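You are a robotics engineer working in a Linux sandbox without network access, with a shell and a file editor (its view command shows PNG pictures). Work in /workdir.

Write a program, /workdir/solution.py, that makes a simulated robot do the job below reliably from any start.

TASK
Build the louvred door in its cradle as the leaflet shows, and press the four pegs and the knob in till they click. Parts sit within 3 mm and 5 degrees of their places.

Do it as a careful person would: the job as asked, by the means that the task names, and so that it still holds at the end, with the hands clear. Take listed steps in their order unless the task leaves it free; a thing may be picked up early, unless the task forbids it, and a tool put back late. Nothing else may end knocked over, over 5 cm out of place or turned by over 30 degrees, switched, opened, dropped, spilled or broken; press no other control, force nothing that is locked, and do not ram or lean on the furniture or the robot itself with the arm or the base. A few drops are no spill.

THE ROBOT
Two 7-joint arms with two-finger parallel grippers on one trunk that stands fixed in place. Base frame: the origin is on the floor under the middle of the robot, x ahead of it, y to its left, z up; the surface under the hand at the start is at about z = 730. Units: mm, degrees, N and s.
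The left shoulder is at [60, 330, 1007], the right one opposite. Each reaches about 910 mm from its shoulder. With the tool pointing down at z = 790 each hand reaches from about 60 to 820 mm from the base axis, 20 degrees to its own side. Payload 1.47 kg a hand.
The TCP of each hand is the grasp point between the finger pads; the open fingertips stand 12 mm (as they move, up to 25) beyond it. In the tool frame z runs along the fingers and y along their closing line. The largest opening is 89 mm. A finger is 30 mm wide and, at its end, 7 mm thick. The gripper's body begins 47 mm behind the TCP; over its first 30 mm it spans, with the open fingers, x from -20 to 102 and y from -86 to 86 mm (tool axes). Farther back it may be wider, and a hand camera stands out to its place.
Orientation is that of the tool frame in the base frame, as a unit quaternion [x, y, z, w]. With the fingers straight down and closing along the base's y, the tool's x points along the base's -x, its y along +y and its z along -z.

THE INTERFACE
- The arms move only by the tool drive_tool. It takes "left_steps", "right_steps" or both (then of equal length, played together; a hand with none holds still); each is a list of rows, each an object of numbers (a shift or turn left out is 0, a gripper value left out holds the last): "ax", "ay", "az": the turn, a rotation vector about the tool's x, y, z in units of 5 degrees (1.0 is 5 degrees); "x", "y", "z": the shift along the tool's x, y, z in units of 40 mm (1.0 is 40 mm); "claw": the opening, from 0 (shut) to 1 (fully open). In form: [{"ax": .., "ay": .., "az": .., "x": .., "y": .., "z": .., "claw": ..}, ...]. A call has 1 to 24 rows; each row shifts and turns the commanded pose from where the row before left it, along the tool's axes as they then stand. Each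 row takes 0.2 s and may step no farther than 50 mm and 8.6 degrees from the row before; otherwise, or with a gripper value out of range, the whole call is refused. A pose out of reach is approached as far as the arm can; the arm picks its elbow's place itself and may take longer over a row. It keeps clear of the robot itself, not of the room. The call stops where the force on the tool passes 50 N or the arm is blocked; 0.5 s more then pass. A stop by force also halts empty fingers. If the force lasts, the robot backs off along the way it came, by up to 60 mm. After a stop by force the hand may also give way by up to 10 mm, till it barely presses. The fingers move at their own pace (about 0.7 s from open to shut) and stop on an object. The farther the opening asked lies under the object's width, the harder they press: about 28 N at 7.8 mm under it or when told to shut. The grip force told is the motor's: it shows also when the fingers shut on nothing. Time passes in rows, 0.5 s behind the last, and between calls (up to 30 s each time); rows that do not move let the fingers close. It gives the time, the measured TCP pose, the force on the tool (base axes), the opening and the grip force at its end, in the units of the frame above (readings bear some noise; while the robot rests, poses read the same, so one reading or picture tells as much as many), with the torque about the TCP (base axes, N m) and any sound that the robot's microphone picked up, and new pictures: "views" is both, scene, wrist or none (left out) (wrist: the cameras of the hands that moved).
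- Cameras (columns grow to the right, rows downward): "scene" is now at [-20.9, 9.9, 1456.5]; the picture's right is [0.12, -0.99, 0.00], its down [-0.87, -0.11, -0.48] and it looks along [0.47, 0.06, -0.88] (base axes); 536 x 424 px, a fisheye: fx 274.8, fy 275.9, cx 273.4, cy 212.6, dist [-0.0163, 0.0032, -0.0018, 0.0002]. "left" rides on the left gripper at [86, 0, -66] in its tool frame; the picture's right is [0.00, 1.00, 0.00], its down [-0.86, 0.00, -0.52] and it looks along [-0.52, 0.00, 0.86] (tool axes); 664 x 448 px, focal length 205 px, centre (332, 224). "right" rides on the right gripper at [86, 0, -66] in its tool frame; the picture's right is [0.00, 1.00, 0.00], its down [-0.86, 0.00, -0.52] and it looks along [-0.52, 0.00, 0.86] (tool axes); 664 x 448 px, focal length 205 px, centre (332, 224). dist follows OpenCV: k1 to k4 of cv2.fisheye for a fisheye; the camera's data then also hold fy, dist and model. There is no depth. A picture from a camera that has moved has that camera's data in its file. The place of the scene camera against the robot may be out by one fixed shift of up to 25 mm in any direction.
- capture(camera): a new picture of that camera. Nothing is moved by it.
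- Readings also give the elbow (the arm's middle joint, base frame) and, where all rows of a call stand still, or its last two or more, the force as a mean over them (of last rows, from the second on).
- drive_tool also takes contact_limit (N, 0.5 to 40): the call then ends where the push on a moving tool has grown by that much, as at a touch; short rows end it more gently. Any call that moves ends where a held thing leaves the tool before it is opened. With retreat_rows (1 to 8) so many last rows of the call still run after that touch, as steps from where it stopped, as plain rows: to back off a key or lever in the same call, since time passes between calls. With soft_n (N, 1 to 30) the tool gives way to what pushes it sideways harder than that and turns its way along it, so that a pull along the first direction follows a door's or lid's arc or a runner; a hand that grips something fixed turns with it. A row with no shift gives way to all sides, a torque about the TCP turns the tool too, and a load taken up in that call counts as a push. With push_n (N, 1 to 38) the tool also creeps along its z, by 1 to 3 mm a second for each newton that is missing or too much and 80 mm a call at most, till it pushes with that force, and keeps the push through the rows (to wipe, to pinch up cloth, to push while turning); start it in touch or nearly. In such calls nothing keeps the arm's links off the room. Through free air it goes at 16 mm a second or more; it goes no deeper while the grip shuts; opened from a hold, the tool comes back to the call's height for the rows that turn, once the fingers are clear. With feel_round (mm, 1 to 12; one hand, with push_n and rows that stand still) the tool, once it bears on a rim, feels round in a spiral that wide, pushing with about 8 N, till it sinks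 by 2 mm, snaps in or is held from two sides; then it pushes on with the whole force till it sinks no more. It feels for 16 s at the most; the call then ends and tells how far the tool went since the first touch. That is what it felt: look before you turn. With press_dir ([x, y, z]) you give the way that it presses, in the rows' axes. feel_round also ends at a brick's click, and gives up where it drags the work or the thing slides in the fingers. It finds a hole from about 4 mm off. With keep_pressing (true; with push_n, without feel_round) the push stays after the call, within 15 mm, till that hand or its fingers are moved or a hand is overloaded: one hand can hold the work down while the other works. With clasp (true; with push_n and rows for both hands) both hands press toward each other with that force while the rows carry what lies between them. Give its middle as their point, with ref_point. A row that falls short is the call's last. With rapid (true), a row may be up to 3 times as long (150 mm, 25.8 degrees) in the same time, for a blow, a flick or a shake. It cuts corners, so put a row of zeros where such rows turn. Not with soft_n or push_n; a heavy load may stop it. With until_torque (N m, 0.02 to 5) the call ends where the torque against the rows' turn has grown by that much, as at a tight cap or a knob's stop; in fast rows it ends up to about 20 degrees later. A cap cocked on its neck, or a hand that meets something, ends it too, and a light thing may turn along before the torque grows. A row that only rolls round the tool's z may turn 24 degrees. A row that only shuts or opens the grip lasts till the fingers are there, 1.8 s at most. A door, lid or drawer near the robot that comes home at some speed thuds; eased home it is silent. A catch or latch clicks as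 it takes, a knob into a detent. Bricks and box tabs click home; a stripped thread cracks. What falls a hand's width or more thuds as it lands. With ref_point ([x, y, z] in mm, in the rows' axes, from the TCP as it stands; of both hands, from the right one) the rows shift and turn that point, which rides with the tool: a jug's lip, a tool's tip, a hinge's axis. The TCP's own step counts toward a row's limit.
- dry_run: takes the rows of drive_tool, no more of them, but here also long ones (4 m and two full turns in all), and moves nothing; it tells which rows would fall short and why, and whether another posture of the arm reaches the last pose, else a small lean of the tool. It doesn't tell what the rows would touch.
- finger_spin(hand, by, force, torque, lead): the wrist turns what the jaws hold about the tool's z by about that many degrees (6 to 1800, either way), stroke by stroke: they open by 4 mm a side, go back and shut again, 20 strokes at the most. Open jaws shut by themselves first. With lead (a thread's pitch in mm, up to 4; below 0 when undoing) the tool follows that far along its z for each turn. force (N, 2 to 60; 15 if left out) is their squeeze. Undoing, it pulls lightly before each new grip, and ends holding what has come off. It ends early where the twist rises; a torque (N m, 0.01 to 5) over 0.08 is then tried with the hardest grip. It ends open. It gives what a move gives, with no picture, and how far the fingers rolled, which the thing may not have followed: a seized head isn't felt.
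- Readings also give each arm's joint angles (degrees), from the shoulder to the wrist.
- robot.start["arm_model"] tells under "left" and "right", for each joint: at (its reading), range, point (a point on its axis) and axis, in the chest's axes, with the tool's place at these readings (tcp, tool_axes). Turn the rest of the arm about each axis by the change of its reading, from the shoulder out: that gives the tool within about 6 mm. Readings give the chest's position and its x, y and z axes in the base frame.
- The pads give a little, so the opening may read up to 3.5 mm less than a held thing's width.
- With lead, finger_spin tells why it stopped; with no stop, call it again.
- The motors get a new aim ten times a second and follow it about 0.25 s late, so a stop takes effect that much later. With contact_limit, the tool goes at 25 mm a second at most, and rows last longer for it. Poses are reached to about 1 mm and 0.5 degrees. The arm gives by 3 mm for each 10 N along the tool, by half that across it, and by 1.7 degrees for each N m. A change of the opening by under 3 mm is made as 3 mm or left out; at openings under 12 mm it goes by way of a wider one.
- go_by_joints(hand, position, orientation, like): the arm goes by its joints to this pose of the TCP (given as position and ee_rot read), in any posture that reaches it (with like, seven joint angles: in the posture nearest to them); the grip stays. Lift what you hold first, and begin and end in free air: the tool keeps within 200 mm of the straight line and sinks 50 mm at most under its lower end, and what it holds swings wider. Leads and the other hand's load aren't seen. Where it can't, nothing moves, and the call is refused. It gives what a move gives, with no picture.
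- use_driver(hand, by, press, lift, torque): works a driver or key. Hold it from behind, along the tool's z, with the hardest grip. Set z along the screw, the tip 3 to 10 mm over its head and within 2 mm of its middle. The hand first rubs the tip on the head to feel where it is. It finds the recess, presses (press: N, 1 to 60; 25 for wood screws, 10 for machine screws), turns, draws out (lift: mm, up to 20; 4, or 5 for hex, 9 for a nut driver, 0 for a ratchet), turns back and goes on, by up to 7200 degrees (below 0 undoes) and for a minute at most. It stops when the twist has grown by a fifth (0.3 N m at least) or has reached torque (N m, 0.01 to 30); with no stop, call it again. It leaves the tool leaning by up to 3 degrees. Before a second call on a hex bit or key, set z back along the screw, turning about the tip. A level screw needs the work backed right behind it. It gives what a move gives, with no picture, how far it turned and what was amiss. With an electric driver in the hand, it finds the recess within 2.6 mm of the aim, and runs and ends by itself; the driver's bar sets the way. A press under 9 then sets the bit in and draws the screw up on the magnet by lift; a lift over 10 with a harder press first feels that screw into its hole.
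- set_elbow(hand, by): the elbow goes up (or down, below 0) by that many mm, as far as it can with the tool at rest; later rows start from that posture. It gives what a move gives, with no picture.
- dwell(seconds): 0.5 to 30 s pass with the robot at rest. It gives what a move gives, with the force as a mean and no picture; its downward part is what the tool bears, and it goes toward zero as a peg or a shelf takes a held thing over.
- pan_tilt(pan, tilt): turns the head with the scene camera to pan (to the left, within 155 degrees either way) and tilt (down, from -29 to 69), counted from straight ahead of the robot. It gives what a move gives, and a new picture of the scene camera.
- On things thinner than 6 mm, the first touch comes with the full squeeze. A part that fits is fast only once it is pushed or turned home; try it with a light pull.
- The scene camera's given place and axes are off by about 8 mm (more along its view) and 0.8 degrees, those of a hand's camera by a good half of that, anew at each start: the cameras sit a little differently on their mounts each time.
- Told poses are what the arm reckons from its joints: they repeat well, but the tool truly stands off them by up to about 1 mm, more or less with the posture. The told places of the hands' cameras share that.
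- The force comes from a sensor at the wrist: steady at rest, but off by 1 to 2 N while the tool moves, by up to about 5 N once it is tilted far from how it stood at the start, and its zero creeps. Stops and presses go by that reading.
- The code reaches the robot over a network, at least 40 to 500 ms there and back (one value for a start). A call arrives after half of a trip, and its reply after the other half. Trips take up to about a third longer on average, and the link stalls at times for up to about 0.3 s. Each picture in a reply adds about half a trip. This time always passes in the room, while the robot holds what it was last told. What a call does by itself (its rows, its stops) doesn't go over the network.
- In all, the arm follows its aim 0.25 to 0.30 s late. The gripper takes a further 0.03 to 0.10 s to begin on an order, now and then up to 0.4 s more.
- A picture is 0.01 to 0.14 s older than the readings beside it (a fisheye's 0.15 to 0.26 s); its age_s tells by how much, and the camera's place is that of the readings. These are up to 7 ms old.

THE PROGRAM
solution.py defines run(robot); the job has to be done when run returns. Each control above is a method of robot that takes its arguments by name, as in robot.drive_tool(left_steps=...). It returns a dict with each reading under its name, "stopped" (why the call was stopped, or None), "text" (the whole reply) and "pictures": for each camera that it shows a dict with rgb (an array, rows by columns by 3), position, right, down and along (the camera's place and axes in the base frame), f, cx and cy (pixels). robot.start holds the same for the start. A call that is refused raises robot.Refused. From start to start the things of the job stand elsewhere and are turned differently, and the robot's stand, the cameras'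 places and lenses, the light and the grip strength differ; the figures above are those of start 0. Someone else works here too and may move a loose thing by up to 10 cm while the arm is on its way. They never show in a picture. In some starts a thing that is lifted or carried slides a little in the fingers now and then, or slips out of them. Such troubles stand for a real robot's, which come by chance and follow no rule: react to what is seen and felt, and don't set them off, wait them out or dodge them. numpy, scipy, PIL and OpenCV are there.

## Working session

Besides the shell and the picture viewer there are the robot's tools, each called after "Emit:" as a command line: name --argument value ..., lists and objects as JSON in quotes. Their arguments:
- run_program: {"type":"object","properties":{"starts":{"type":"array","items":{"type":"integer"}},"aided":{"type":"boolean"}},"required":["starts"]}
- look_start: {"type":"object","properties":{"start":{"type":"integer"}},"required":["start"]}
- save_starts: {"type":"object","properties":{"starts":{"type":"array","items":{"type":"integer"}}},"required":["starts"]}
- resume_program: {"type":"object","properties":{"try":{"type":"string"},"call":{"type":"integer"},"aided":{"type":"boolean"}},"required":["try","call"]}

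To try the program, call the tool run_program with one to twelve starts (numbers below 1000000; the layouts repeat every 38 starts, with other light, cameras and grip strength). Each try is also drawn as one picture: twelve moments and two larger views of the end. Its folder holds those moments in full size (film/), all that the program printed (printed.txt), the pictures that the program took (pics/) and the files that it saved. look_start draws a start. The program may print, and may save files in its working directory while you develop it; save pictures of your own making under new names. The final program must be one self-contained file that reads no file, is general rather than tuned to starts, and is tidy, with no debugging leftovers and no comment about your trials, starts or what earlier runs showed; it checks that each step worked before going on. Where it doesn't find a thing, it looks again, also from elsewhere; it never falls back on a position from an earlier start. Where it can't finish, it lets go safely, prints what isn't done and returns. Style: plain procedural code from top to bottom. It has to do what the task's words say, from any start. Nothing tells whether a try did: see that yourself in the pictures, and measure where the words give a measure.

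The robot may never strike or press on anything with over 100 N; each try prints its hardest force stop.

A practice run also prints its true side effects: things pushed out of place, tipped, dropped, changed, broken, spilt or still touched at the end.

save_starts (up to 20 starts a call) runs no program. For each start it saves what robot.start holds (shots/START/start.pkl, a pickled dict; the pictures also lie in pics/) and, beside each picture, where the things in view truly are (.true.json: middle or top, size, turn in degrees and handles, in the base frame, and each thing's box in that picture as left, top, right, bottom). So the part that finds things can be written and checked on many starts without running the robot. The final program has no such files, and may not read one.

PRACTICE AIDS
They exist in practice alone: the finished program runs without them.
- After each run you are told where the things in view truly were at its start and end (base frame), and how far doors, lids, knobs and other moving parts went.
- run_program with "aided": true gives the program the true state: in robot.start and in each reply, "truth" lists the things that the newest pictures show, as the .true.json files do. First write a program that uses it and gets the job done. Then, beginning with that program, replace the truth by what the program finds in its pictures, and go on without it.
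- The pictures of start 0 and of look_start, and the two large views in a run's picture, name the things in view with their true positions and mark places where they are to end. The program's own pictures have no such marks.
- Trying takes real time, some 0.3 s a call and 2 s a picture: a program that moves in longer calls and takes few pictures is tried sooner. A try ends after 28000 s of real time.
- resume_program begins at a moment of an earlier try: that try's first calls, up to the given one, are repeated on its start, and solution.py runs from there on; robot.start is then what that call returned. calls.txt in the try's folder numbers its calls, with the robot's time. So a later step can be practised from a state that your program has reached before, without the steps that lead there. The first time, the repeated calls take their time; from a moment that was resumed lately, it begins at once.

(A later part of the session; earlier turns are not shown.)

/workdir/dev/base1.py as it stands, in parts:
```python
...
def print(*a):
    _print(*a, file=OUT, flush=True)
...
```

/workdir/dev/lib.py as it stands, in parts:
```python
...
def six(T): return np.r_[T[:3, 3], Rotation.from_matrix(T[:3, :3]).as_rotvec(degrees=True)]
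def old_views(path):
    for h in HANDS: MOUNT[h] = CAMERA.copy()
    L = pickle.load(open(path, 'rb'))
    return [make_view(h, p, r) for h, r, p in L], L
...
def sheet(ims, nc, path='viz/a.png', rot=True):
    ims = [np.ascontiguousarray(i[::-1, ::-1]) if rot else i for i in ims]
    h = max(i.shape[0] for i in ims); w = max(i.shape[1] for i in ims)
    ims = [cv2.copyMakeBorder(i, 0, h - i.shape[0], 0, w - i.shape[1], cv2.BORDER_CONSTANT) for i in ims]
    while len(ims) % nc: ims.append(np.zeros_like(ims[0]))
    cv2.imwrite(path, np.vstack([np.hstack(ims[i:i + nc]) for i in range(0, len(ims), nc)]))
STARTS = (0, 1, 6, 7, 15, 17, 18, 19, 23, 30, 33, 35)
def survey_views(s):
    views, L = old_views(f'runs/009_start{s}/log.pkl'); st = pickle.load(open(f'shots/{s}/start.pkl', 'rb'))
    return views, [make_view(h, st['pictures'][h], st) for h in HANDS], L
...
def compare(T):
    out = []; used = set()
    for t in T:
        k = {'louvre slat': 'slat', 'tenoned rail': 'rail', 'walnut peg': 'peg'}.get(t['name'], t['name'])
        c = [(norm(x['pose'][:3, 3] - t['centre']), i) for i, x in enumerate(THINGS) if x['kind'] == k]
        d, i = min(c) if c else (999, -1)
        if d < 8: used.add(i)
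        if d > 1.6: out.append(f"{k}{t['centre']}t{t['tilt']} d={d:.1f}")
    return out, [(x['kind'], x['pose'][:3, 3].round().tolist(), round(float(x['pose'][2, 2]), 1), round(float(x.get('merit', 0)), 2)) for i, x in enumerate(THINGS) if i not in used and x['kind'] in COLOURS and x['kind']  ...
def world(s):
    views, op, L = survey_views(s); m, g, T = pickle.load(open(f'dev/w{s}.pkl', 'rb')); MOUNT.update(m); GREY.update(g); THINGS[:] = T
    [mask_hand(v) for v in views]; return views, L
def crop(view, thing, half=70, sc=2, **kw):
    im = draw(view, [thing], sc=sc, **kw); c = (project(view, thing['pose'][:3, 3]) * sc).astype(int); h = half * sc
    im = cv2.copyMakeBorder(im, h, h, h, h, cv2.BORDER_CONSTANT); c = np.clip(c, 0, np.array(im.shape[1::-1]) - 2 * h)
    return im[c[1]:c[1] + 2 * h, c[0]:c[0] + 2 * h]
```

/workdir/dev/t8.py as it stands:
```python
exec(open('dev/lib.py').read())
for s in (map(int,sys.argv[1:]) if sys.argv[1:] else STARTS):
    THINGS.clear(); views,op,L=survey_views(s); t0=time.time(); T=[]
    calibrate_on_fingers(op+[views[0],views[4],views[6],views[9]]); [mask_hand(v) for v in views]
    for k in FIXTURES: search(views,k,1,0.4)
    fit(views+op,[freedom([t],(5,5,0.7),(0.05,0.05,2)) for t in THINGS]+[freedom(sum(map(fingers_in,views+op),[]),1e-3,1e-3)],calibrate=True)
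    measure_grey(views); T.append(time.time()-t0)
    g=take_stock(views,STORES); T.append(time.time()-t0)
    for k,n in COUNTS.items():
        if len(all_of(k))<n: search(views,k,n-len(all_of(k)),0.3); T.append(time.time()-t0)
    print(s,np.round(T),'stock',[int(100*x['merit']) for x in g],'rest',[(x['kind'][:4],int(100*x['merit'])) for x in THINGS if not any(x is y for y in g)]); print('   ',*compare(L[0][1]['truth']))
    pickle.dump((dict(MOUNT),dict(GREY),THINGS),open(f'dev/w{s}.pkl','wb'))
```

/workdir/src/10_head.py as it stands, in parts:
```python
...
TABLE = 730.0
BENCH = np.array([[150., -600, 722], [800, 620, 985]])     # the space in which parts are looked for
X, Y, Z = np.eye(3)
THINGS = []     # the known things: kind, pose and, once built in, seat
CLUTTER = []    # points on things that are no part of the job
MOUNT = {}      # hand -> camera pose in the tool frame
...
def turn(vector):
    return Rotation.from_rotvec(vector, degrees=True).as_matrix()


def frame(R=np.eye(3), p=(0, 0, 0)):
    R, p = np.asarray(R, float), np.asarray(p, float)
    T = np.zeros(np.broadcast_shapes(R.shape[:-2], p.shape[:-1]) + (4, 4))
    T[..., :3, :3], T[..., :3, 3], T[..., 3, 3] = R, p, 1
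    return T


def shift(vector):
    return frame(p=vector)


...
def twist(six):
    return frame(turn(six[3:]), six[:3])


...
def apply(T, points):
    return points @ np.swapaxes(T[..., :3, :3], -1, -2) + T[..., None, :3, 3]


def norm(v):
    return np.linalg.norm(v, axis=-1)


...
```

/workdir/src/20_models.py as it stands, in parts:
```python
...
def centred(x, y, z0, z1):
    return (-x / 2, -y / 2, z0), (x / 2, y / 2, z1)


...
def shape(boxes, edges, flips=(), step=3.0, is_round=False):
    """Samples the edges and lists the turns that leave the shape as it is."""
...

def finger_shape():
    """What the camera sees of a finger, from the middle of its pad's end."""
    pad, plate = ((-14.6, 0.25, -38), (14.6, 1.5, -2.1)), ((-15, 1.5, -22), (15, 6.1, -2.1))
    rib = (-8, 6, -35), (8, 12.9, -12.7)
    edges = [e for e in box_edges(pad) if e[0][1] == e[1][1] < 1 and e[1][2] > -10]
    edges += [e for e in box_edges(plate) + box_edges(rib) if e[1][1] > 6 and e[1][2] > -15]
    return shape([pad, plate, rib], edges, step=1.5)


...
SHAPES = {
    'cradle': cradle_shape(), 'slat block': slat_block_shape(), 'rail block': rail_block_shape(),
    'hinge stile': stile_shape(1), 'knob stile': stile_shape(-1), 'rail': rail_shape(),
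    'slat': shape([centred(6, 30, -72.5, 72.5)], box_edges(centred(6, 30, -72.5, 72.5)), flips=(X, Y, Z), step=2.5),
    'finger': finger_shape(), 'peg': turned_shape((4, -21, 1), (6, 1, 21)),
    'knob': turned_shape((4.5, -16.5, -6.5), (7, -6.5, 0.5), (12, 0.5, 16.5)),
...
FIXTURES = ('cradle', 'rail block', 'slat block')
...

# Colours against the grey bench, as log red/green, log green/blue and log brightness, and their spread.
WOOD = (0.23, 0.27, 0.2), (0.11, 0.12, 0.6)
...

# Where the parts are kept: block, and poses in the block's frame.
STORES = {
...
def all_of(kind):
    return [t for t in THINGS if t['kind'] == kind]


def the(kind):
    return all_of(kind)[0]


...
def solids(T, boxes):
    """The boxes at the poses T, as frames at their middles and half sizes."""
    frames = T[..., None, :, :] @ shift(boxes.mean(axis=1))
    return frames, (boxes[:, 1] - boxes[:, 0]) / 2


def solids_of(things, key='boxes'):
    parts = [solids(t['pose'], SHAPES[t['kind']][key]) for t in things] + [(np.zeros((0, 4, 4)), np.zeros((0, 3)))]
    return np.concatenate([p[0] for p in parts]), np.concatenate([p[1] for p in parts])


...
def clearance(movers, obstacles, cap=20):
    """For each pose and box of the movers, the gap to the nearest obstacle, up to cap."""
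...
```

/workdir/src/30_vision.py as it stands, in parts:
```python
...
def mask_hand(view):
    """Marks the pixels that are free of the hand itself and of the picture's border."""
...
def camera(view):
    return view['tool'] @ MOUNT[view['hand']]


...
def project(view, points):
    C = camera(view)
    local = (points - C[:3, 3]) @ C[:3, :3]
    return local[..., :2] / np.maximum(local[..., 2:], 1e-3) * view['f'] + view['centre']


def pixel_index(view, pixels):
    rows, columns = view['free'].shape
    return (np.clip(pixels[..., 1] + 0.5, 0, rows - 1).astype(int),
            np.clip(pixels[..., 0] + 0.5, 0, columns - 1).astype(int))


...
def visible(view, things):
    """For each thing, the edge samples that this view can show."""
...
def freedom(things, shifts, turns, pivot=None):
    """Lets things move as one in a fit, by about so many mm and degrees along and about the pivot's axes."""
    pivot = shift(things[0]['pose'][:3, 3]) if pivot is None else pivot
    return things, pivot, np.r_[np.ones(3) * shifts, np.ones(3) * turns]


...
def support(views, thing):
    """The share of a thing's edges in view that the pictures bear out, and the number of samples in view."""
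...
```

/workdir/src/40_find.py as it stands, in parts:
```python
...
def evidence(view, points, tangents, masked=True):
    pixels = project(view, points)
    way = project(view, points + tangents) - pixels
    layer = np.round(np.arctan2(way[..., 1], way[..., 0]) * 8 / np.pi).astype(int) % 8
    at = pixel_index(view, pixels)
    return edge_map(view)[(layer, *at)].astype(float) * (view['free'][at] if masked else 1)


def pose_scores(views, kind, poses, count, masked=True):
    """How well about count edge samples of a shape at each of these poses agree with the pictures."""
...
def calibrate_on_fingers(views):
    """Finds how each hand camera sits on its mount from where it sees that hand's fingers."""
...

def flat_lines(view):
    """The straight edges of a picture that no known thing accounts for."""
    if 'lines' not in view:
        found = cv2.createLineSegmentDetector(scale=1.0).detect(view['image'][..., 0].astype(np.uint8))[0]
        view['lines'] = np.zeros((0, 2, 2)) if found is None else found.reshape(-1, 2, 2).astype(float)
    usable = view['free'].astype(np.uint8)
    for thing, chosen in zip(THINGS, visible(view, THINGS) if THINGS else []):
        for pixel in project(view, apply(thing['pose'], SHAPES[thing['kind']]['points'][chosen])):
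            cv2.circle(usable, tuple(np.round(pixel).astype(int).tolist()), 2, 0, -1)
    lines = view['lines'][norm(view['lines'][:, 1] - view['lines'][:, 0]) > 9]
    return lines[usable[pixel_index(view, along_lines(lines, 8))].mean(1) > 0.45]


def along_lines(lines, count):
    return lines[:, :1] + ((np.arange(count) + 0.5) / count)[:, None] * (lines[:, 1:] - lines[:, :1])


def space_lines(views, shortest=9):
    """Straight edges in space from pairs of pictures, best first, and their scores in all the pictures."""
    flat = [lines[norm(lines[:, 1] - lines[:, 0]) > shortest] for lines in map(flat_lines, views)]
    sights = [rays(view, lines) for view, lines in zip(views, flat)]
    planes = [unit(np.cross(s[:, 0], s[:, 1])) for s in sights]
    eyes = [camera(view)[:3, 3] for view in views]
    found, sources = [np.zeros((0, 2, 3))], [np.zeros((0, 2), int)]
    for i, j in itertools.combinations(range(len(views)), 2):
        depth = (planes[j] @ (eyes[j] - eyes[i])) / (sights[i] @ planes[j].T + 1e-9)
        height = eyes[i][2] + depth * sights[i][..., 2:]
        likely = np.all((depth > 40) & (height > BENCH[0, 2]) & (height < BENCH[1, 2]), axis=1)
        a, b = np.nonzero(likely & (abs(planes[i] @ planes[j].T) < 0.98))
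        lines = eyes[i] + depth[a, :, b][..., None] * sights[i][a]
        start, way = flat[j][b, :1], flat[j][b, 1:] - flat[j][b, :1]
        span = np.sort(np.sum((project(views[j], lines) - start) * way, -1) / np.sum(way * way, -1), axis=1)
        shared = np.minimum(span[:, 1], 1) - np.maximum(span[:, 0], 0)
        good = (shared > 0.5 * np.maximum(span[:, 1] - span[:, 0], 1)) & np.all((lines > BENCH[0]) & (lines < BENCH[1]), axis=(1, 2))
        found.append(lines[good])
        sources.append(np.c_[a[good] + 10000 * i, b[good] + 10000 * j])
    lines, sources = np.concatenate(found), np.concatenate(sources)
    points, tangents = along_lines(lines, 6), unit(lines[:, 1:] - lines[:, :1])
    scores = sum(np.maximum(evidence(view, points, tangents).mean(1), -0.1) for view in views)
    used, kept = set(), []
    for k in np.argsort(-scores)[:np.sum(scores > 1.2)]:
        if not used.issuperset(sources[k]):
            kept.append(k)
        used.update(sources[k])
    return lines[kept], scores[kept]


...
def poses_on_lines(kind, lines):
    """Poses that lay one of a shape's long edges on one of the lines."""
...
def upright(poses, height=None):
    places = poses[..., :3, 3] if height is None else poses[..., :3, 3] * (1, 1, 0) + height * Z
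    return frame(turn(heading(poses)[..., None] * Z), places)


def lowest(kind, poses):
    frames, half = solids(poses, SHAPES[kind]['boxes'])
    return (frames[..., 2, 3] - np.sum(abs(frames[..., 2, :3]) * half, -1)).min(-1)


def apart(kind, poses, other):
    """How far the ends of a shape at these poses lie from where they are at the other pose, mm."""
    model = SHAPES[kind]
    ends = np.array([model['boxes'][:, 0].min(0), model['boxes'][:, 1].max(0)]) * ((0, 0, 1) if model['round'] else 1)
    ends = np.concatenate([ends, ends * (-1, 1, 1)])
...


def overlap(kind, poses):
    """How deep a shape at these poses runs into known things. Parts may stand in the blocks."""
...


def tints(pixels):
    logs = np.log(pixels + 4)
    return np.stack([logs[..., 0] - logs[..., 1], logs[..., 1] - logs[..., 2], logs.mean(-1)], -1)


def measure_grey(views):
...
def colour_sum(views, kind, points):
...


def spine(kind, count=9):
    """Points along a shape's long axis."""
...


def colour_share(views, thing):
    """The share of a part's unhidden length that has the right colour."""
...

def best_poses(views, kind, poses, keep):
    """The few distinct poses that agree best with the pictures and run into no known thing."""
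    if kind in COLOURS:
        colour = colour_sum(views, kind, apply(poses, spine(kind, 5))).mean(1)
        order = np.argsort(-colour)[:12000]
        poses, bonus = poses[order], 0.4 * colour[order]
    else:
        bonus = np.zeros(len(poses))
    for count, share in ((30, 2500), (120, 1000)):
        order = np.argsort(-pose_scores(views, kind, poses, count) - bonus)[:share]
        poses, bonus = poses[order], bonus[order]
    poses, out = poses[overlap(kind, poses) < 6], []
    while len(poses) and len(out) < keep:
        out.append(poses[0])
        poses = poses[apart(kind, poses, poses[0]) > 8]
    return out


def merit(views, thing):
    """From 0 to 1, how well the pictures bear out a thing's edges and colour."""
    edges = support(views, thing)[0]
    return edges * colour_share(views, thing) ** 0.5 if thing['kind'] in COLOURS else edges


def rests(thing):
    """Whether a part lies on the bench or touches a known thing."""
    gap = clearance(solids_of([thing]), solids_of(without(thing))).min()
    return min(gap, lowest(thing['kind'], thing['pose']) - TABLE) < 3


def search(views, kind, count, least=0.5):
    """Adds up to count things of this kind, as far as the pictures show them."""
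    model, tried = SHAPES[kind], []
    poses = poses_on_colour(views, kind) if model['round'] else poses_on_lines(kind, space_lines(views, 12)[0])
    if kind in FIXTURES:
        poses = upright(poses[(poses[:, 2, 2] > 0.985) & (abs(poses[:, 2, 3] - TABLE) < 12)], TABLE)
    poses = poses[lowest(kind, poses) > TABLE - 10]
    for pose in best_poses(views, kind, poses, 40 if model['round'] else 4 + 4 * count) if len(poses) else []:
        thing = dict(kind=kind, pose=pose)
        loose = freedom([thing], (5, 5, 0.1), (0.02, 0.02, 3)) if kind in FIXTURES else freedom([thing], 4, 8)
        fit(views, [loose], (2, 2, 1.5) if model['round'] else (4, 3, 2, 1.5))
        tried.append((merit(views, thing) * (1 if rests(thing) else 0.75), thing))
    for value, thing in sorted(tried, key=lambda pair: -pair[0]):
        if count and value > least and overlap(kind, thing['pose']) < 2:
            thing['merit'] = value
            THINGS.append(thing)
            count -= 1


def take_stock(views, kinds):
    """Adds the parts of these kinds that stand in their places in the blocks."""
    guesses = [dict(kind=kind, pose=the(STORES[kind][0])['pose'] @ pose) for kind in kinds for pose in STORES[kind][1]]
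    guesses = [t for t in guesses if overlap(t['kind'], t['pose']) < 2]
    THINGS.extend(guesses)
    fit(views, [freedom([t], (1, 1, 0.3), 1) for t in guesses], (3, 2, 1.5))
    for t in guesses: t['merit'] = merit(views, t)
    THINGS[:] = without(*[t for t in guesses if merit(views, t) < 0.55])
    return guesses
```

View /workdir/viz/a.png

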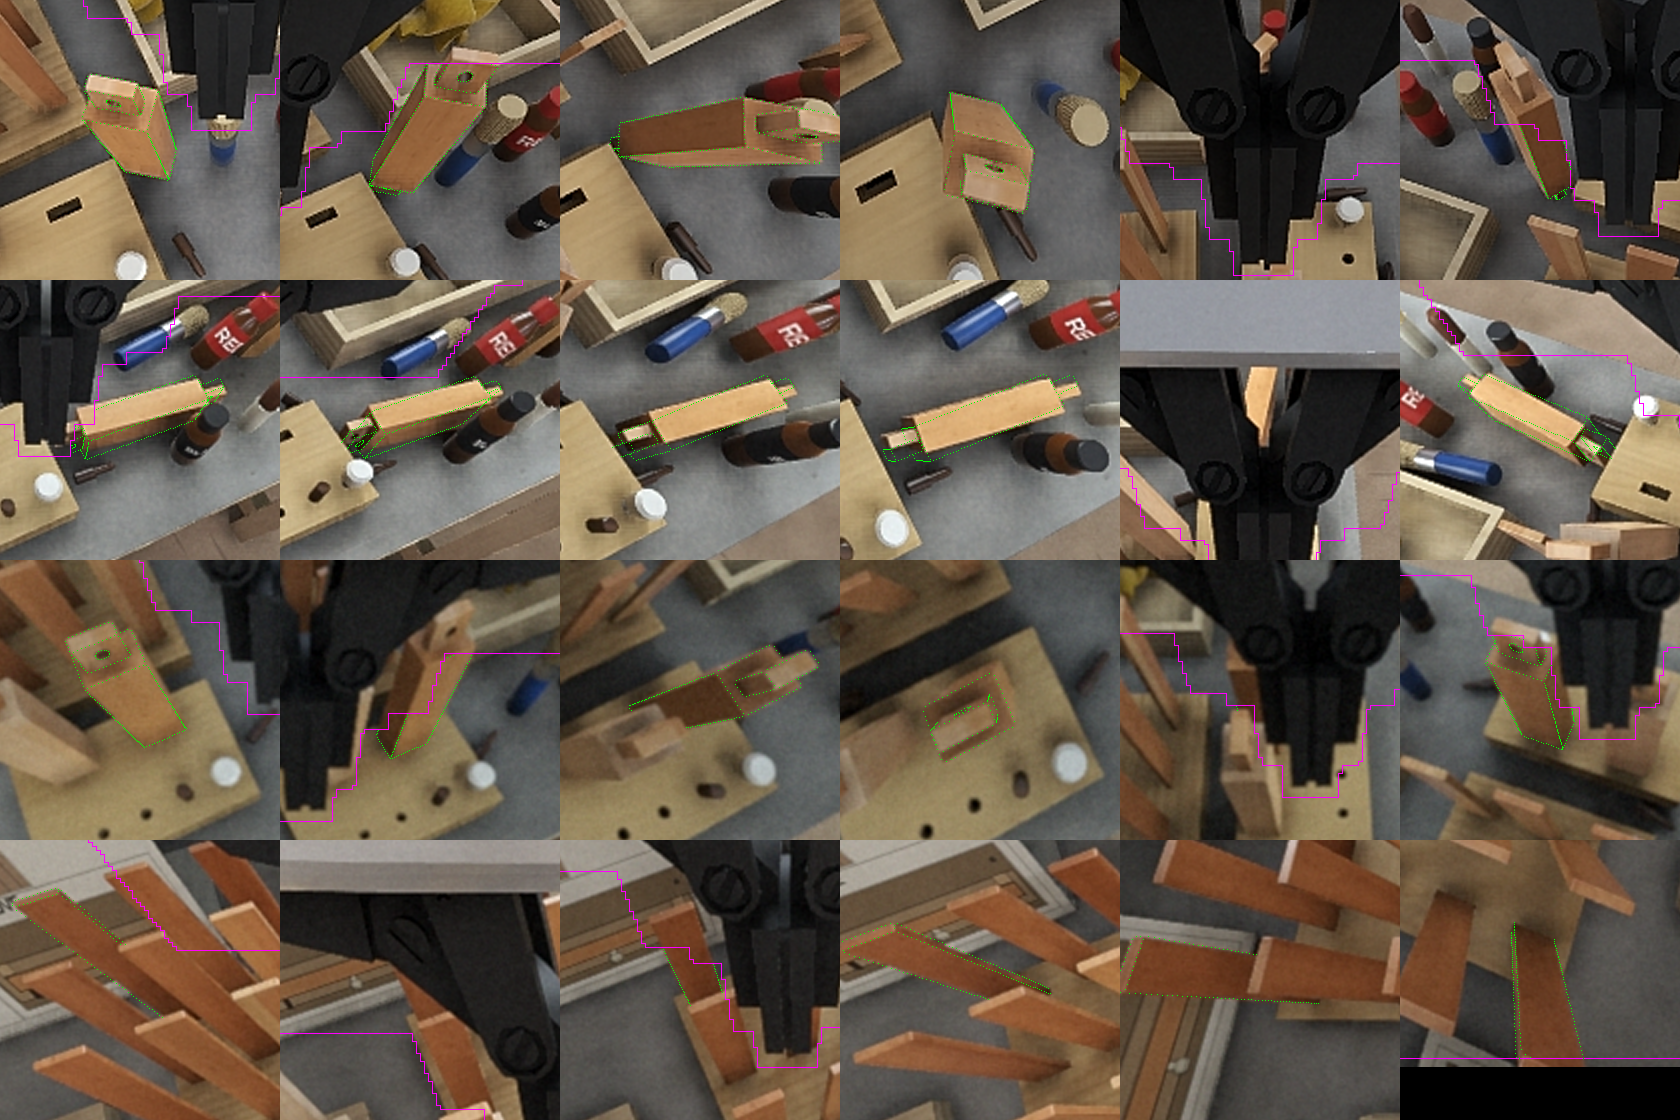

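```bash
cd /workdir; python - <<'E'
s=open('src/20_models.py').read()
a=s.index('# Colours against'); b=s.index('# Where the parts are kept')
s=s[:a]+'''# Colours against the grey bench, as redness, warmth and brightness (see tints), and their spread.
WOOD = (-0.03, 0.6, 0.1), (0.11, 0.25, 0.7)
COLOURS = {'hinge stile': WOOD, 'knob stile': WOOD, 'rail': WOOD, 'slat': ((0.02, 0.75, 0), (0.12, 0.3, 0.7)),
           'peg': ((0.1, 0.29, -0.78), (0.075, 0.14, 0.42)), 'knob': ((0, -0.04, 0.75), (0.08, 0.12, 0.3))}

'''+s[b:]
open('src/20_models.py','w').write(s)
s=open('src/40_find.py').read()
s=s.replace("""    logs = np.log(pixels + 4)
    return np.stack([logs[..., 0] - logs[..., 1], logs[..., 1] - logs[..., 2], logs.mean(-1)], -1)
""","""    return np.log(pixels + 4) @ np.array([[1, -2, 1], [1, 0, -1], [1 / 3, 1 / 3, 1 / 3]]).T
""")
a=s.index('def best_poses'); b=s.index('def merit')
s=s[:a]+'''def distinct(kind, poses, count):
    out = []
    while len(poses) and len(out) < count:
        out.append(poses[0])
        poses = poses[apart(kind, poses, poses[0]) > 8]
    return np.reshape(out, (-1, 4, 4))


def best_poses(views, kind, poses, keep):
    """The few distinct poses that, after some nudging, agree best with the pictures."""
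    def colour(some):
        return colour_sum(views, kind, apply(some, spine(kind, 5))).mean(1) if kind in COLOURS else np.zeros(len(some))

    def score(some, count):
        return pose_scores(views, kind, some, count) + 0.15 * colour(some) - 2 * (some[:, 2, 2] < 0.9) * ('stile' in kind)

    if kind in COLOURS:
        poses = poses[np.argsort(-colour(poses))[:15000]]
    poses = poses[np.argsort(-score(poses, 30))[:3000]]
    poses = distinct(kind, poses[overlap(kind, poses) < 6], 80)
    extent = abs(SHAPES[kind]['boxes']).max(axis=(0, 1))
    free = np.r_[1, 1, 1, 57 / np.hypot(np.roll(extent, 1), np.roll(extent, 2))] * ((1, 1, 0, 0, 0, 1) if kind in FIXTURES else 1)
    nudges = np.concatenate([np.zeros((1, 6)), np.diag(free), -np.diag(free)])
    for step in (4, 3, 2, 2, 1):
        scores = score((poses[:, None] @ twist(step * nudges)).reshape(-1, 4, 4), 60).reshape(len(poses), len(nudges))
        gain = np.maximum(scores - scores[:, :1], 0)
        poses = poses @ twist(step * gain @ nudges / (gain.max(1, keepdims=True) + 1e-9))
    return distinct(kind, poses[np.argsort(-score(poses, 120))], keep)


'''+s[b:]
s=s.replace("""    return min(gap, lowest(thing['kind'], thing['pose']) - TABLE) < 3
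""","""    return min(gap, lowest(thing['kind'], thing['pose']) - TABLE) < (20 if 'stile' in thing['kind'] else 3)
""")
s=s.replace("""    for pose in best_poses(views, kind, poses, 40 if model['round'] else 4 + 4 * count) if len(poses) else []:""","""    for pose in best_poses(views, kind, poses, 20 if model['round'] else 3 + 3 * count):""")
s=s.replace("""        tried.append((merit(views, thing) * (1 if rests(thing) else 0.75), thing))""","""        toppled = 'stile' in kind and thing['pose'][2, 2] < 0.9
        tried.append((merit(views, thing) * (1 if rests(thing) and not toppled else 0.85), thing))""")
open('src/40_find.py','w').write(s)
s=open('src/10_head.py').read()
s=s.replace("return frame(turn(six[3:]), six[:3])","return frame(turn(six[..., 3:]), six[..., :3])")
s=s.replace("""    return Rotation.from_rotvec(vector, degrees=True).as_matrix()
""","""    vector = np.asarray(vector, float)
    return Rotation.from_rotvec(vector.reshape(-1, 3), degrees=True).as_matrix().reshape(vector.shape + (3,))
""")
open('src/10_head.py','w').write(s)
E
python dev/t8.py 0 1 6 7 15 17 > /tmp/a.txt & python dev/t8.py 18 19 23 30 33 35 > /tmp/b.txt; wait; cat /tmp/a.txt /tmp/b.txt | sed 's/\.0//g; s/, /,/g'
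```

```text
0 [ 8.  9. 14. 19. 22. 24.] stock [82,83,80,86,80,80,81,82,81,8,79,4,52,3,0,73] rest [('crad',80),('rail',74),('slat',64),('hing',84),('knob',86),('rail',57),('peg',61),('peg',53)]
    ['rail[401,-232,814]t0 d=162.3','peg[320,-110,759]t0 d=55.9'] [('rail',[752,12,750],0,0.57)]
1 [ 7.  8. 11. 14. 17.] stock [76,77,71,73,77,83,75,82,81,67,76,1,1,0,65,60] rest [('crad',62),('rail',65),('slat',45),('hing',79),('knob',82),('peg',62)]
    ['peg[476,-281,736]t90 d=207.1'] []
6 [ 9. 10. 14. 17. 20. 22.] stock [84,83,79,81,82,76,83,82,75,6,78,58,56,2,0,58] rest [('crad',62),('rail',47),('slat',51),('hing',80),('knob',93),('rail',78),('peg',52),('peg',44)]
    ['peg[228,35,736]t90 d=1.9','peg[226,-66,736]t90 d=2.1'] [('peg',[269,-48,759],1,0.59)]
7 [ 9. 10. 14. 18. 20. 23.] stock [80,84,82,88,80,79,84,86,82,8,73,65,2,1,0,62] rest [('crad',58),('rail',60),('slat',57),('hing',76),('knob',69),('rail',83),('peg',64),('peg',36)]
    ['slat[720,-105,808]t0 d=1.6','slat[720,-225,808]t0 d=1.6','peg[381,-244,736]t90 d=124.6','peg[490,-125,759]t3 d=69.4'] [('peg',[493,-194,759],1,0.65),('peg',[431,117,780],0,0.37)]
15 [ 8.  9. 13. 16. 19. 21.] stock [80,82,84,80,82,87,78,80,82,12,81,60,63,63,1,68] rest [('crad',80),('rail',70),('slat',58),('hing',83),('knob',86),('rail',85),('peg',48)]
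    ['slat[592,-100,808]t0 d=1.7'] [('peg',[372,-192,759],1,0.6)]
17 [ 8.  9. 14. 17. 20. 23.] stock [85,78,83,89,81,80,87,86,78,10,82,65,64,3,1,67] rest [('crad',79),('rail',75),('slat',67),('hing',83),('knob',88),('rail',85),('peg',59),('peg',38)]
    ['slat[720,-22,808]t0 d=1.9','peg[521,32,736]t90 d=137.2'] [('peg',[420,-98,759],1,0.65),('peg',[385,21,745],0.1,0.38)]
18 [ 7.  9. 14. 19. 22. 24. 27.] stock [75,82,87,77,83,91,83,85,86,8,83,57,60,64,0,37] rest [('crad',67),('rail',54),('slat',47),('hing',83),('knob',84),('rail',82),('peg',34)]
    ['peg[338,-260,736]t90 d=73.3'] [('peg',[370,-198,759],1,0.58),('peg',[447,183,736],0.6,0.34)]
19 [ 7.  9. 12. 16. 21. 24. 26.] stock [78,86,85,84,85,88,86,47,35,7,8,57,0,58,0,62] rest [('crad',81),('rail',82),('slat',56),('hing',83),('knob',89),('rail',81),('rail',79),('slat',60),('slat',53),('peg',41),('peg',36)]
    ['slat[538,-201,809]t3 d=58.9','slat[534,-262,808]t0 d=71','peg[476,-306,736]t90 d=122.7','peg[377,-339,736]t90 d=93.9'] [('peg',[370,-248,759],1,0.58),('slat',[770,-92,765],-0,0.6),('slat',[388,179,746],-0,0.54),('peg',[452,119,753],-0.2,0.41),('peg',[450,151,774],0,0.37)]
23 [ 8.  9. 13. 16. 19. 22.] stock [80,78,73,78,76,77,86,80,72,5,73,0,65,0,0,77] rest [('crad',76),('rail',73),('slat',64),('hing',80),('knob',83),('rail',80),('peg',54),('peg',44),('peg',32)]
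    ['peg[273,-83,736]t90 d=1.8'] [('peg',[426,-75,744],0.2,0.32)]
30 [ 8. 10. 13. 17. 20. 22.] stock [75,81,71,85,85,83,87,88,80,9,79,1,62,1,68,66] rest [('crad',65),('rail',55),('slat',49),('hing',83),('knob',94),('rail',77),('peg',59)]
    ['slat[608,-30,808]t0 d=1.6','slat[608,-150,808]t0 d=1.6','peg[480,-66,736]t90 d=2.4'] []
33 [ 9. 10. 14. 17. 19.] stock [77,78,69,78,78,78,80,75,74,76,74,1,1,0,60,70] rest [('crad',63),('rail',47),('slat',53),('hing',83),('knob',82),('peg',54)]
    ['slat[561,-130,808]t0 d=1.8','slat[631,-131,808]t0 d=1.6','peg[426,-34,736]t90 d=2','peg[405,-172,736]t90 d=137.7'] []
35 [ 8. 10. 13. 15. 17.] stock [79,76,72,83,74,73,77,74,77,64,78,65,1,1,0,60] rest [('crad',75),('rail',71),('slat',63),('hing',83),('knob',80),('peg',55),('peg',45),('peg',35)]
    ['peg[480,-82,736]t90 d=1.7','peg[408,-286,736]t90 d=99'] [('peg',[370,-198,759],1,0.66),('peg',[336,-78,749],0.3,0.35)]
```

```bash
cd /workdir; python - <<'E'
s=open('src/40_find.py').read()
s=s.replace("""    poses = poses[lowest(kind, poses) > TABLE - 10]
""","""    else:
        poses = poses[poses[:, 0, 3] < max(t['pose'][0, 3] for t in THINGS if t['kind'] in FIXTURES) + 125]
    poses = poses[lowest(kind, poses) > TABLE - 10]
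""")
s=s.replace("freedom([t], (1, 1, 0.3), 1) for t in guesses], (3, 2, 1.5))","freedom([t], (2, 2, 0.5), 2) for t in guesses])")
open('src/40_find.py','w').write(s)
E
cat > dev/t9.py <<'E'
exec(open('dev/lib.py').read())
ims=[]
for s,kind,p,yaw,tilt in ((0,'rail',(401,-232,814),-37,0),(19,'slat',(538,-201,809),0,0),(19,'slat',(534,-262,809),0,0)):
    views,L=world(s); THINGS[:]=[t for t in THINGS if t['merit']>0.62 or t['kind'] in FIXTURES]
    t=dict(kind=kind,pose=frame(turn(yaw*Z)@turn(tilt*X),p))
    fit(views,[freedom([t],3,4)]); print(s,six(t['pose']),support(views,t),colour_share(views,t),pose_scores(views,kind,t['pose'][None],120),overlap(kind,t['pose']))
    lines,sc=space_lines(views,12); P=poses_on_lines(kind,lines); P=P[P[:,0,3]<the('slat block')['pose'][0,3]+125]
    B=best_poses(views,kind,P,10); print(apart(kind,B,t['pose']),pose_scores(views,kind,B,120),B[:4,:3,3].round().tolist())
    ims+=[crop(v,t) for v in views[6:]]
sheet(ims,6)
E
python dev/t9.py
```

```text
0 [ 400.22 -232.1   815.06   -0.16    0.18  -36.91] (np.float64(0.8151186670509002), 1511) 0.976404825606978 [1.26] -0.0
[  1.6  546.87 503.35 492.06 502.34 240.3  547.78 551.14  24.03 468.8 ] [1.27 0.35 0.22 0.23 0.24 0.36 0.21 0.31 0.57 0.29] [[400.0, -232.0, 815.0], [388.0, 239.0, 720.0], [390.0, 194.0, 727.0], [396.0, 181.0, 721.0]]
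19 [ 537.99 -201.49  808.9    -0.31    3.41    1.65] (np.float64(0.8516596646952619), 874) 0.9703574857291053 [1.04] 0.1619047713887909
[317.06 357.34 413.8  337.87 524.49 340.09 523.11 382.34 467.52 321.88] [2.66 2.22 2.08 2.15 2.29 1.91 2.25 1.87 1.76 1.84] [[545.0, 52.0, 792.0], [635.0, 83.0, 726.0], [546.0, 152.0, 788.0], [628.0, 65.0, 729.0]]
19 [ 534.56 -262.14  808.77   -0.08    0.14    0.6 ] (np.float64(0.7770522638569667), 314) 0.9222009604977023 [0.29] -0.0
[376.38 415.15 473.6  395.93 579.23 399.4  578.9  442.5  524.8  381.69] [2.66 2.22 2.08 2.15 2.29 1.91 2.25 1.87 1.76 1.84] [[545.0, 52.0, 792.0], [635.0, 83.0, 726.0], [546.0, 152.0, 788.0], [628.0, 65.0, 729.0]]
```

```bash
cd /workdir; python - <<'E'
s=open('src/40_find.py').read()
s=s.replace("(view['free'][at] if masked else 1)","(view['unexplained'][at] if masked else 1)")
a=s.index('def flat_lines'); b=s.index('def along_lines')
s=s[:a]+'''def mask_known(view):
    """Marks the pixels that lie on no edge of a known thing."""
    known = np.zeros(view['free'].shape, np.uint8)
    for thing, chosen in zip(THINGS, visible(view, THINGS) if THINGS else []):
        model = SHAPES[thing['kind']]
        points = model['points'][chosen] + np.array([-1, 0, 1])[:, None, None] * model['tangent'][chosen]
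        known[pixel_index(view, project(view, apply(thing['pose'], points)))] = 1
    view['unexplained'] = view['free'] & (cv2.dilate(known, np.ones((3, 3))) == 0)


def flat_lines(view, shortest):
    """The straight edges of a picture that no known thing accounts for."""
    if 'lines' not in view:
        found = cv2.createLineSegmentDetector(scale=1.0).detect(view['image'][..., 0].astype(np.uint8))[0]
        view['lines'] = np.zeros((0, 2, 2)) if found is None else found.reshape(-1, 2, 2).astype(float)
    lines = view['lines'][norm(view['lines'][:, 1] - view['lines'][:, 0]) > shortest]
    return lines[view['unexplained'][pixel_index(view, along_lines(lines, 8))].mean(1) > 0.45]


'''+s[b:]
s=s.replace("""    flat = [lines[norm(lines[:, 1] - lines[:, 0]) > shortest] for lines in map(flat_lines, views)]
""","""    flat = [flat_lines(view, shortest) for view in views]
""").replace("def space_lines(views, shortest=9)","def space_lines(views, shortest)")
s=s.replace("""    model, tried = SHAPES[kind], []
""","""    model, tried = SHAPES[kind], []
    for view in views:
        mask_known(view)
""")
open('src/40_find.py','w').write(s)
E
cat > dev/t8.py <<'E'
exec(open('dev/lib.py').read())
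for s in (map(int,sys.argv[1:]) if sys.argv[1:] else STARTS):
    THINGS.clear(); views,op,L=survey_views(s); t0=time.time(); T=[]
    calibrate_on_fingers(op+[views[0],views[4],views[6],views[9]]); [mask_hand(v) for v in views]
    for k in FIXTURES: search(views,k,1,0.4)
    measure_grey(views)
    g=take_stock(views,STORES)
    fit(views+op,[freedom([t],(5,5,0.7),(0.05,0.05,2) if t['kind'] in FIXTURES else 2) for t in THINGS]+[freedom(sum(map(fingers_in,views+op),[]),1e-3,1e-3)],calibrate=True)
    T.append(time.time()-t0)
    for k,n in COUNTS.items():
        if len(all_of(k))<n and k in STORES: take_stock(views,[k])
        if len(all_of(k))<n: search(views,k,n-len(all_of(k)),0.3); T.append(time.time()-t0)
    print(s,np.round(T),'rest',[(x['kind'][:4],int(100*x['merit'])) for x in THINGS if not any(x is y for y in g)]); print('   ',*compare(L[0][1]['truth']))
    pickle.dump((dict(MOUNT),dict(GREY),THINGS),open(f'dev/w{s}.pkl','wb'))
E
sed -i 's/if d > 1.6: out/if d > 2.2: out/' dev/lib.py
python dev/t8.py 0 1 6 7 15 17 > /tmp/a.txt & python dev/t8.py 18 19 23 30 33 35 > /tmp/b.txt; wait; cat /tmp/a.txt /tmp/b.txt | sed 's/\.0//g; s/, /,/g; s/(.crad.*(.knob.,[89][0-9])//'
```

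```text
0 [ 9. 14. 18. 20. 22.] rest [,('rail',81),('peg',60),('peg',53)]
    ['peg[320,-110,759]t0 d=55.9'] []
1 [ 9. 12. 16. 18.] rest [,('peg',62)]
    ['peg[476,-281,736]t90 d=207.1'] []
6 [11. 13. 16. 19. 22.] rest [,('rail',79),('peg',55),('peg',55),('peg',53),('knob',65)]
    ['peg[270,-10,759]t0 d=37.7'] [('peg',[270,-48,759],1,0.55)]
7 [ 9. 12. 15. 17. 20.] rest [('crad',58),('rail',60),('slat',57),('hing',76),('knob',69),('rail',73),('rail',83),('slat',81),('peg',64)]
    ['slat[720,-225,808]t0 d=4.5','peg[381,-244,736]t90 d=124.7','peg[490,-125,759]t3 d=69.3'] [('peg',[493,-194,759],1,0.56)]
15 [ 9. 12. 15. 17. 19.] rest [,('rail',85),('peg',48)]
    [] [('peg',[372,-192,759],1,0.59)]
17 [ 8. 10. 13. 16. 18.] rest [,('rail',85),('peg',60)]
    ['peg[521,32,736]t90 d=138.3'] [('peg',[420,-98,759],1,0.65)]
18 [ 9. 14. 18. 20. 23.] rest [,('rail',82),('peg',57),('peg',60),('peg',64),('peg',37),('knob',64)]
    ['peg[338,-260,736]t90 d=4.4'] [('peg',[370,-198,759],1,0.58)]
19 [ 9. 12. 16. 18. 20. 23.] rest [,('rail',81),('rail',79),('slat',72),('peg',56),('peg',40)]
    ['slat[538,-201,809]t3 d=58.9','peg[476,-306,736]t90 d=104.7'] [('peg',[370,-248,759],1,0.57),('peg',[447,191,743],0.6,0.41)]
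23 [10. 14. 17. 18. 21.] rest [,('rail',80),('peg',55),('peg',46)]
    [] []
30 [ 9. 13. 15. 18. 21.] rest [,('rail',77),('peg',62),('peg',69),('peg',60),('knob',76)]
    ['peg[480,-66,736]t90 d=2.8'] []
33 [10. 13. 15. 18.] rest [,('rail',76),('rail',75),('slat',79),('slat',75),('slat',75),('peg',60),('peg',52)]
    ['peg[405,-172,736]t90 d=137.9'] []
35 [ 9. 13. 15. 17.] rest [,('peg',56),('peg',45),('peg',33)]
    ['peg[408,-286,736]t90 d=98.8'] [('peg',[369,-198,759],1,0.62),('peg',[336,-72,749],0.1,0.34)]
```

```bash
cd /workdir; python - <<'E'
s=open('src/40_find.py').read()
s=s.replace("""    guesses = [t for t in guesses if overlap(t['kind'], t['pose']) < 2]
""","""    guesses = [t for t in guesses if all(apart(t['kind'], t['pose'], o['pose']) > 15 for o in all_of(t['kind']))]
""")
open('src/40_find.py','w').write(s)
E
cat > dev/t9.py <<'E'
exec(open('dev/lib.py').read())
views,L=world(0); m=dict(MOUNT); C=(the('hinge stile')['pose']+the('knob stile')['pose'])/2
ims=[]
def ortho(v,T,z,xr,yr,sc=2):
    xs=np.arange(xr[1],xr[0],-1/sc); ys=np.arange(yr[1],yr[0],-1/sc)
    P=np.stack(np.broadcast_arrays(xs[:,None],ys[None],0.),-1)@T[:3,:3].T+T[:3,3]; P[...,2]=z
    uv=project(v,P).astype(np.float32); im=cv2.remap(v['rgb'],uv[...,0],uv[...,1],cv2.INTER_CUBIC)[...,::-1]
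    im=(255*(im/220).clip(0,1)**0.7).astype(np.uint8).copy()
    for x in range(xr[0],xr[1],20):
        for y in range(yr[0],yr[1],20): cv2.circle(im,(int((yr[1]-y)*sc),int((xr[1]-x)*sc)),1,(0,255,255) if x and y else (0,0,255),-1)
    return im
for r in ('015','016'):
    vs,LL=old_views(f'runs/{r}_start0/log.pkl'); MOUNT.update(m)
    for v in vs:
        c=camera(v); uv=project(v,C[:3,3])
        if 60<uv[0]<600 and 40<uv[1]<360 and len(ims)<6: ims.append(ortho(v,C,746,(-100,100),(-180,180))); print(r,c[:3,3])
sheet(ims,2,rot=False)
E
python dev/t9.py
```

```text
015 [ 487.66  130.82 1062.11]
015 [ 488.33  130.56 1034.32]
```

View /workdir/viz/a.png

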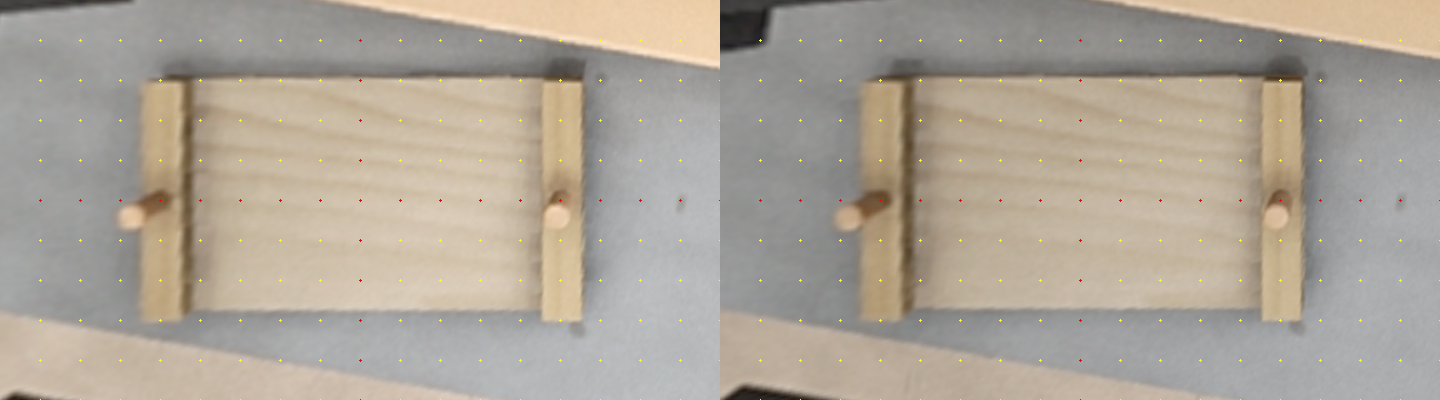

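```bash
cd /workdir; python - <<'E'
s=open('src/20_models.py').read()
s=s.replace('''def finger_shape''','''def rack_shape():
    boxes = [centred(120, 180, 0, 5)] + [((-60, y - 10, 0), (60, y + 10, 16)) for y in (-100, 100)]
    return shape(boxes + [((-6, y - 6, 16), (6, y + 6, 40)) for y in (-100, 100)], sum(map(box_edges, boxes), []))


def finger_shape''')
s=s.replace("'finger': finger_shape(), 'peg'","'rack': rack_shape(), 'finger': finger_shape(),\n    'peg'")
open('src/20_models.py','w').write(s)
s=open('src/40_find.py').read()
s+='''

def map_clutter(views):
    """Notes as columns what stands on the bench and is no part of the job."""
    for view in views:
        mask_known(view)
    lines, scores = space_lines(views, 6)
    points = along_lines(lines[scores > 1.5], 12).reshape(-1, 3)
    points = points[clearance(solids(shift(points), np.zeros((1, 2, 3))), solids_of(THINGS))[:, 0] > 9]
    tops = {}
    for cell, height in zip(map(tuple, np.round(points[:, :2] / 12) * 12), points[:, 2]):
        tops[cell] = max(tops.get(cell, 0), height)
    CLUTTER[:] = [((x - 6, y - 6, TABLE), (x + 6, y + 6, z)) for (x, y), z in tops.items() if z > TABLE + 14]
'''
open('src/40_find.py','w').write(s)
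s=open('src/10_head.py').read()
s=s.replace("BENCH = np.array([[150., -600, 722], [800, 620, 985]])","BENCH = np.array([[150., -620, 722], [900, 700, 1050]])")
s=s.replace("# points on things that","# boxes around things that")
open('src/10_head.py','w').write(s)
E
cat >> dev/lib.py <<'E'
def topmap(sc=0.6, view=None):
    im = np.zeros((int(780 * sc), int(1340 * sc), 3), np.uint8)
    px = lambda p: np.stack([(710 - p[..., 1]) * sc, (920 - p[..., 0]) * sc], -1).astype(np.int32)
    for lo, hi in sorted(CLUTTER, key=lambda b: b[1][2]):
        c = cv2.applyColorMap(np.uint8([[np.clip((hi[2] - 730) / 250 * 255, 0, 255)]]), cv2.COLORMAP_JET)[0, 0].tolist()
        cv2.rectangle(im, px(np.array(lo)).tolist(), px(np.array(hi)).tolist(), c, -1)
    for F, h in zip(*solids_of(THINGS)):
        cv2.polylines(im, [cv2.convexHull(px(apply(F, np.array(list(itertools.product((-1, 1), repeat=3))) * h)))], True, (255, 255, 255), 1)
    return im
E
cat > dev/t9.py <<'E'
exec(open('dev/lib.py').read())
ims=[]
for s in (0,6,19,30,33,17):
    views,L=world(s); THINGS[:]=[t for t in THINGS if t['merit']>0.45 or t['kind'] in FIXTURES]
    THINGS.append(dict(kind='rack',pose=upright((the('hinge stile')['pose']+the('knob stile')['pose'])/2,TABLE)))
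    t=time.time(); map_clutter(views); print(len(CLUTTER),time.time()-t); ims.append(topmap())
sheet(ims,2,rot=False)
E
python dev/t9.py
```

```text
1215 1.5765552520751953
1556 2.0298972129821777
1122 1.4833297729492188
1196 1.5570123195648193
1415 1.6019155979156494
1295 1.327390432357788
```

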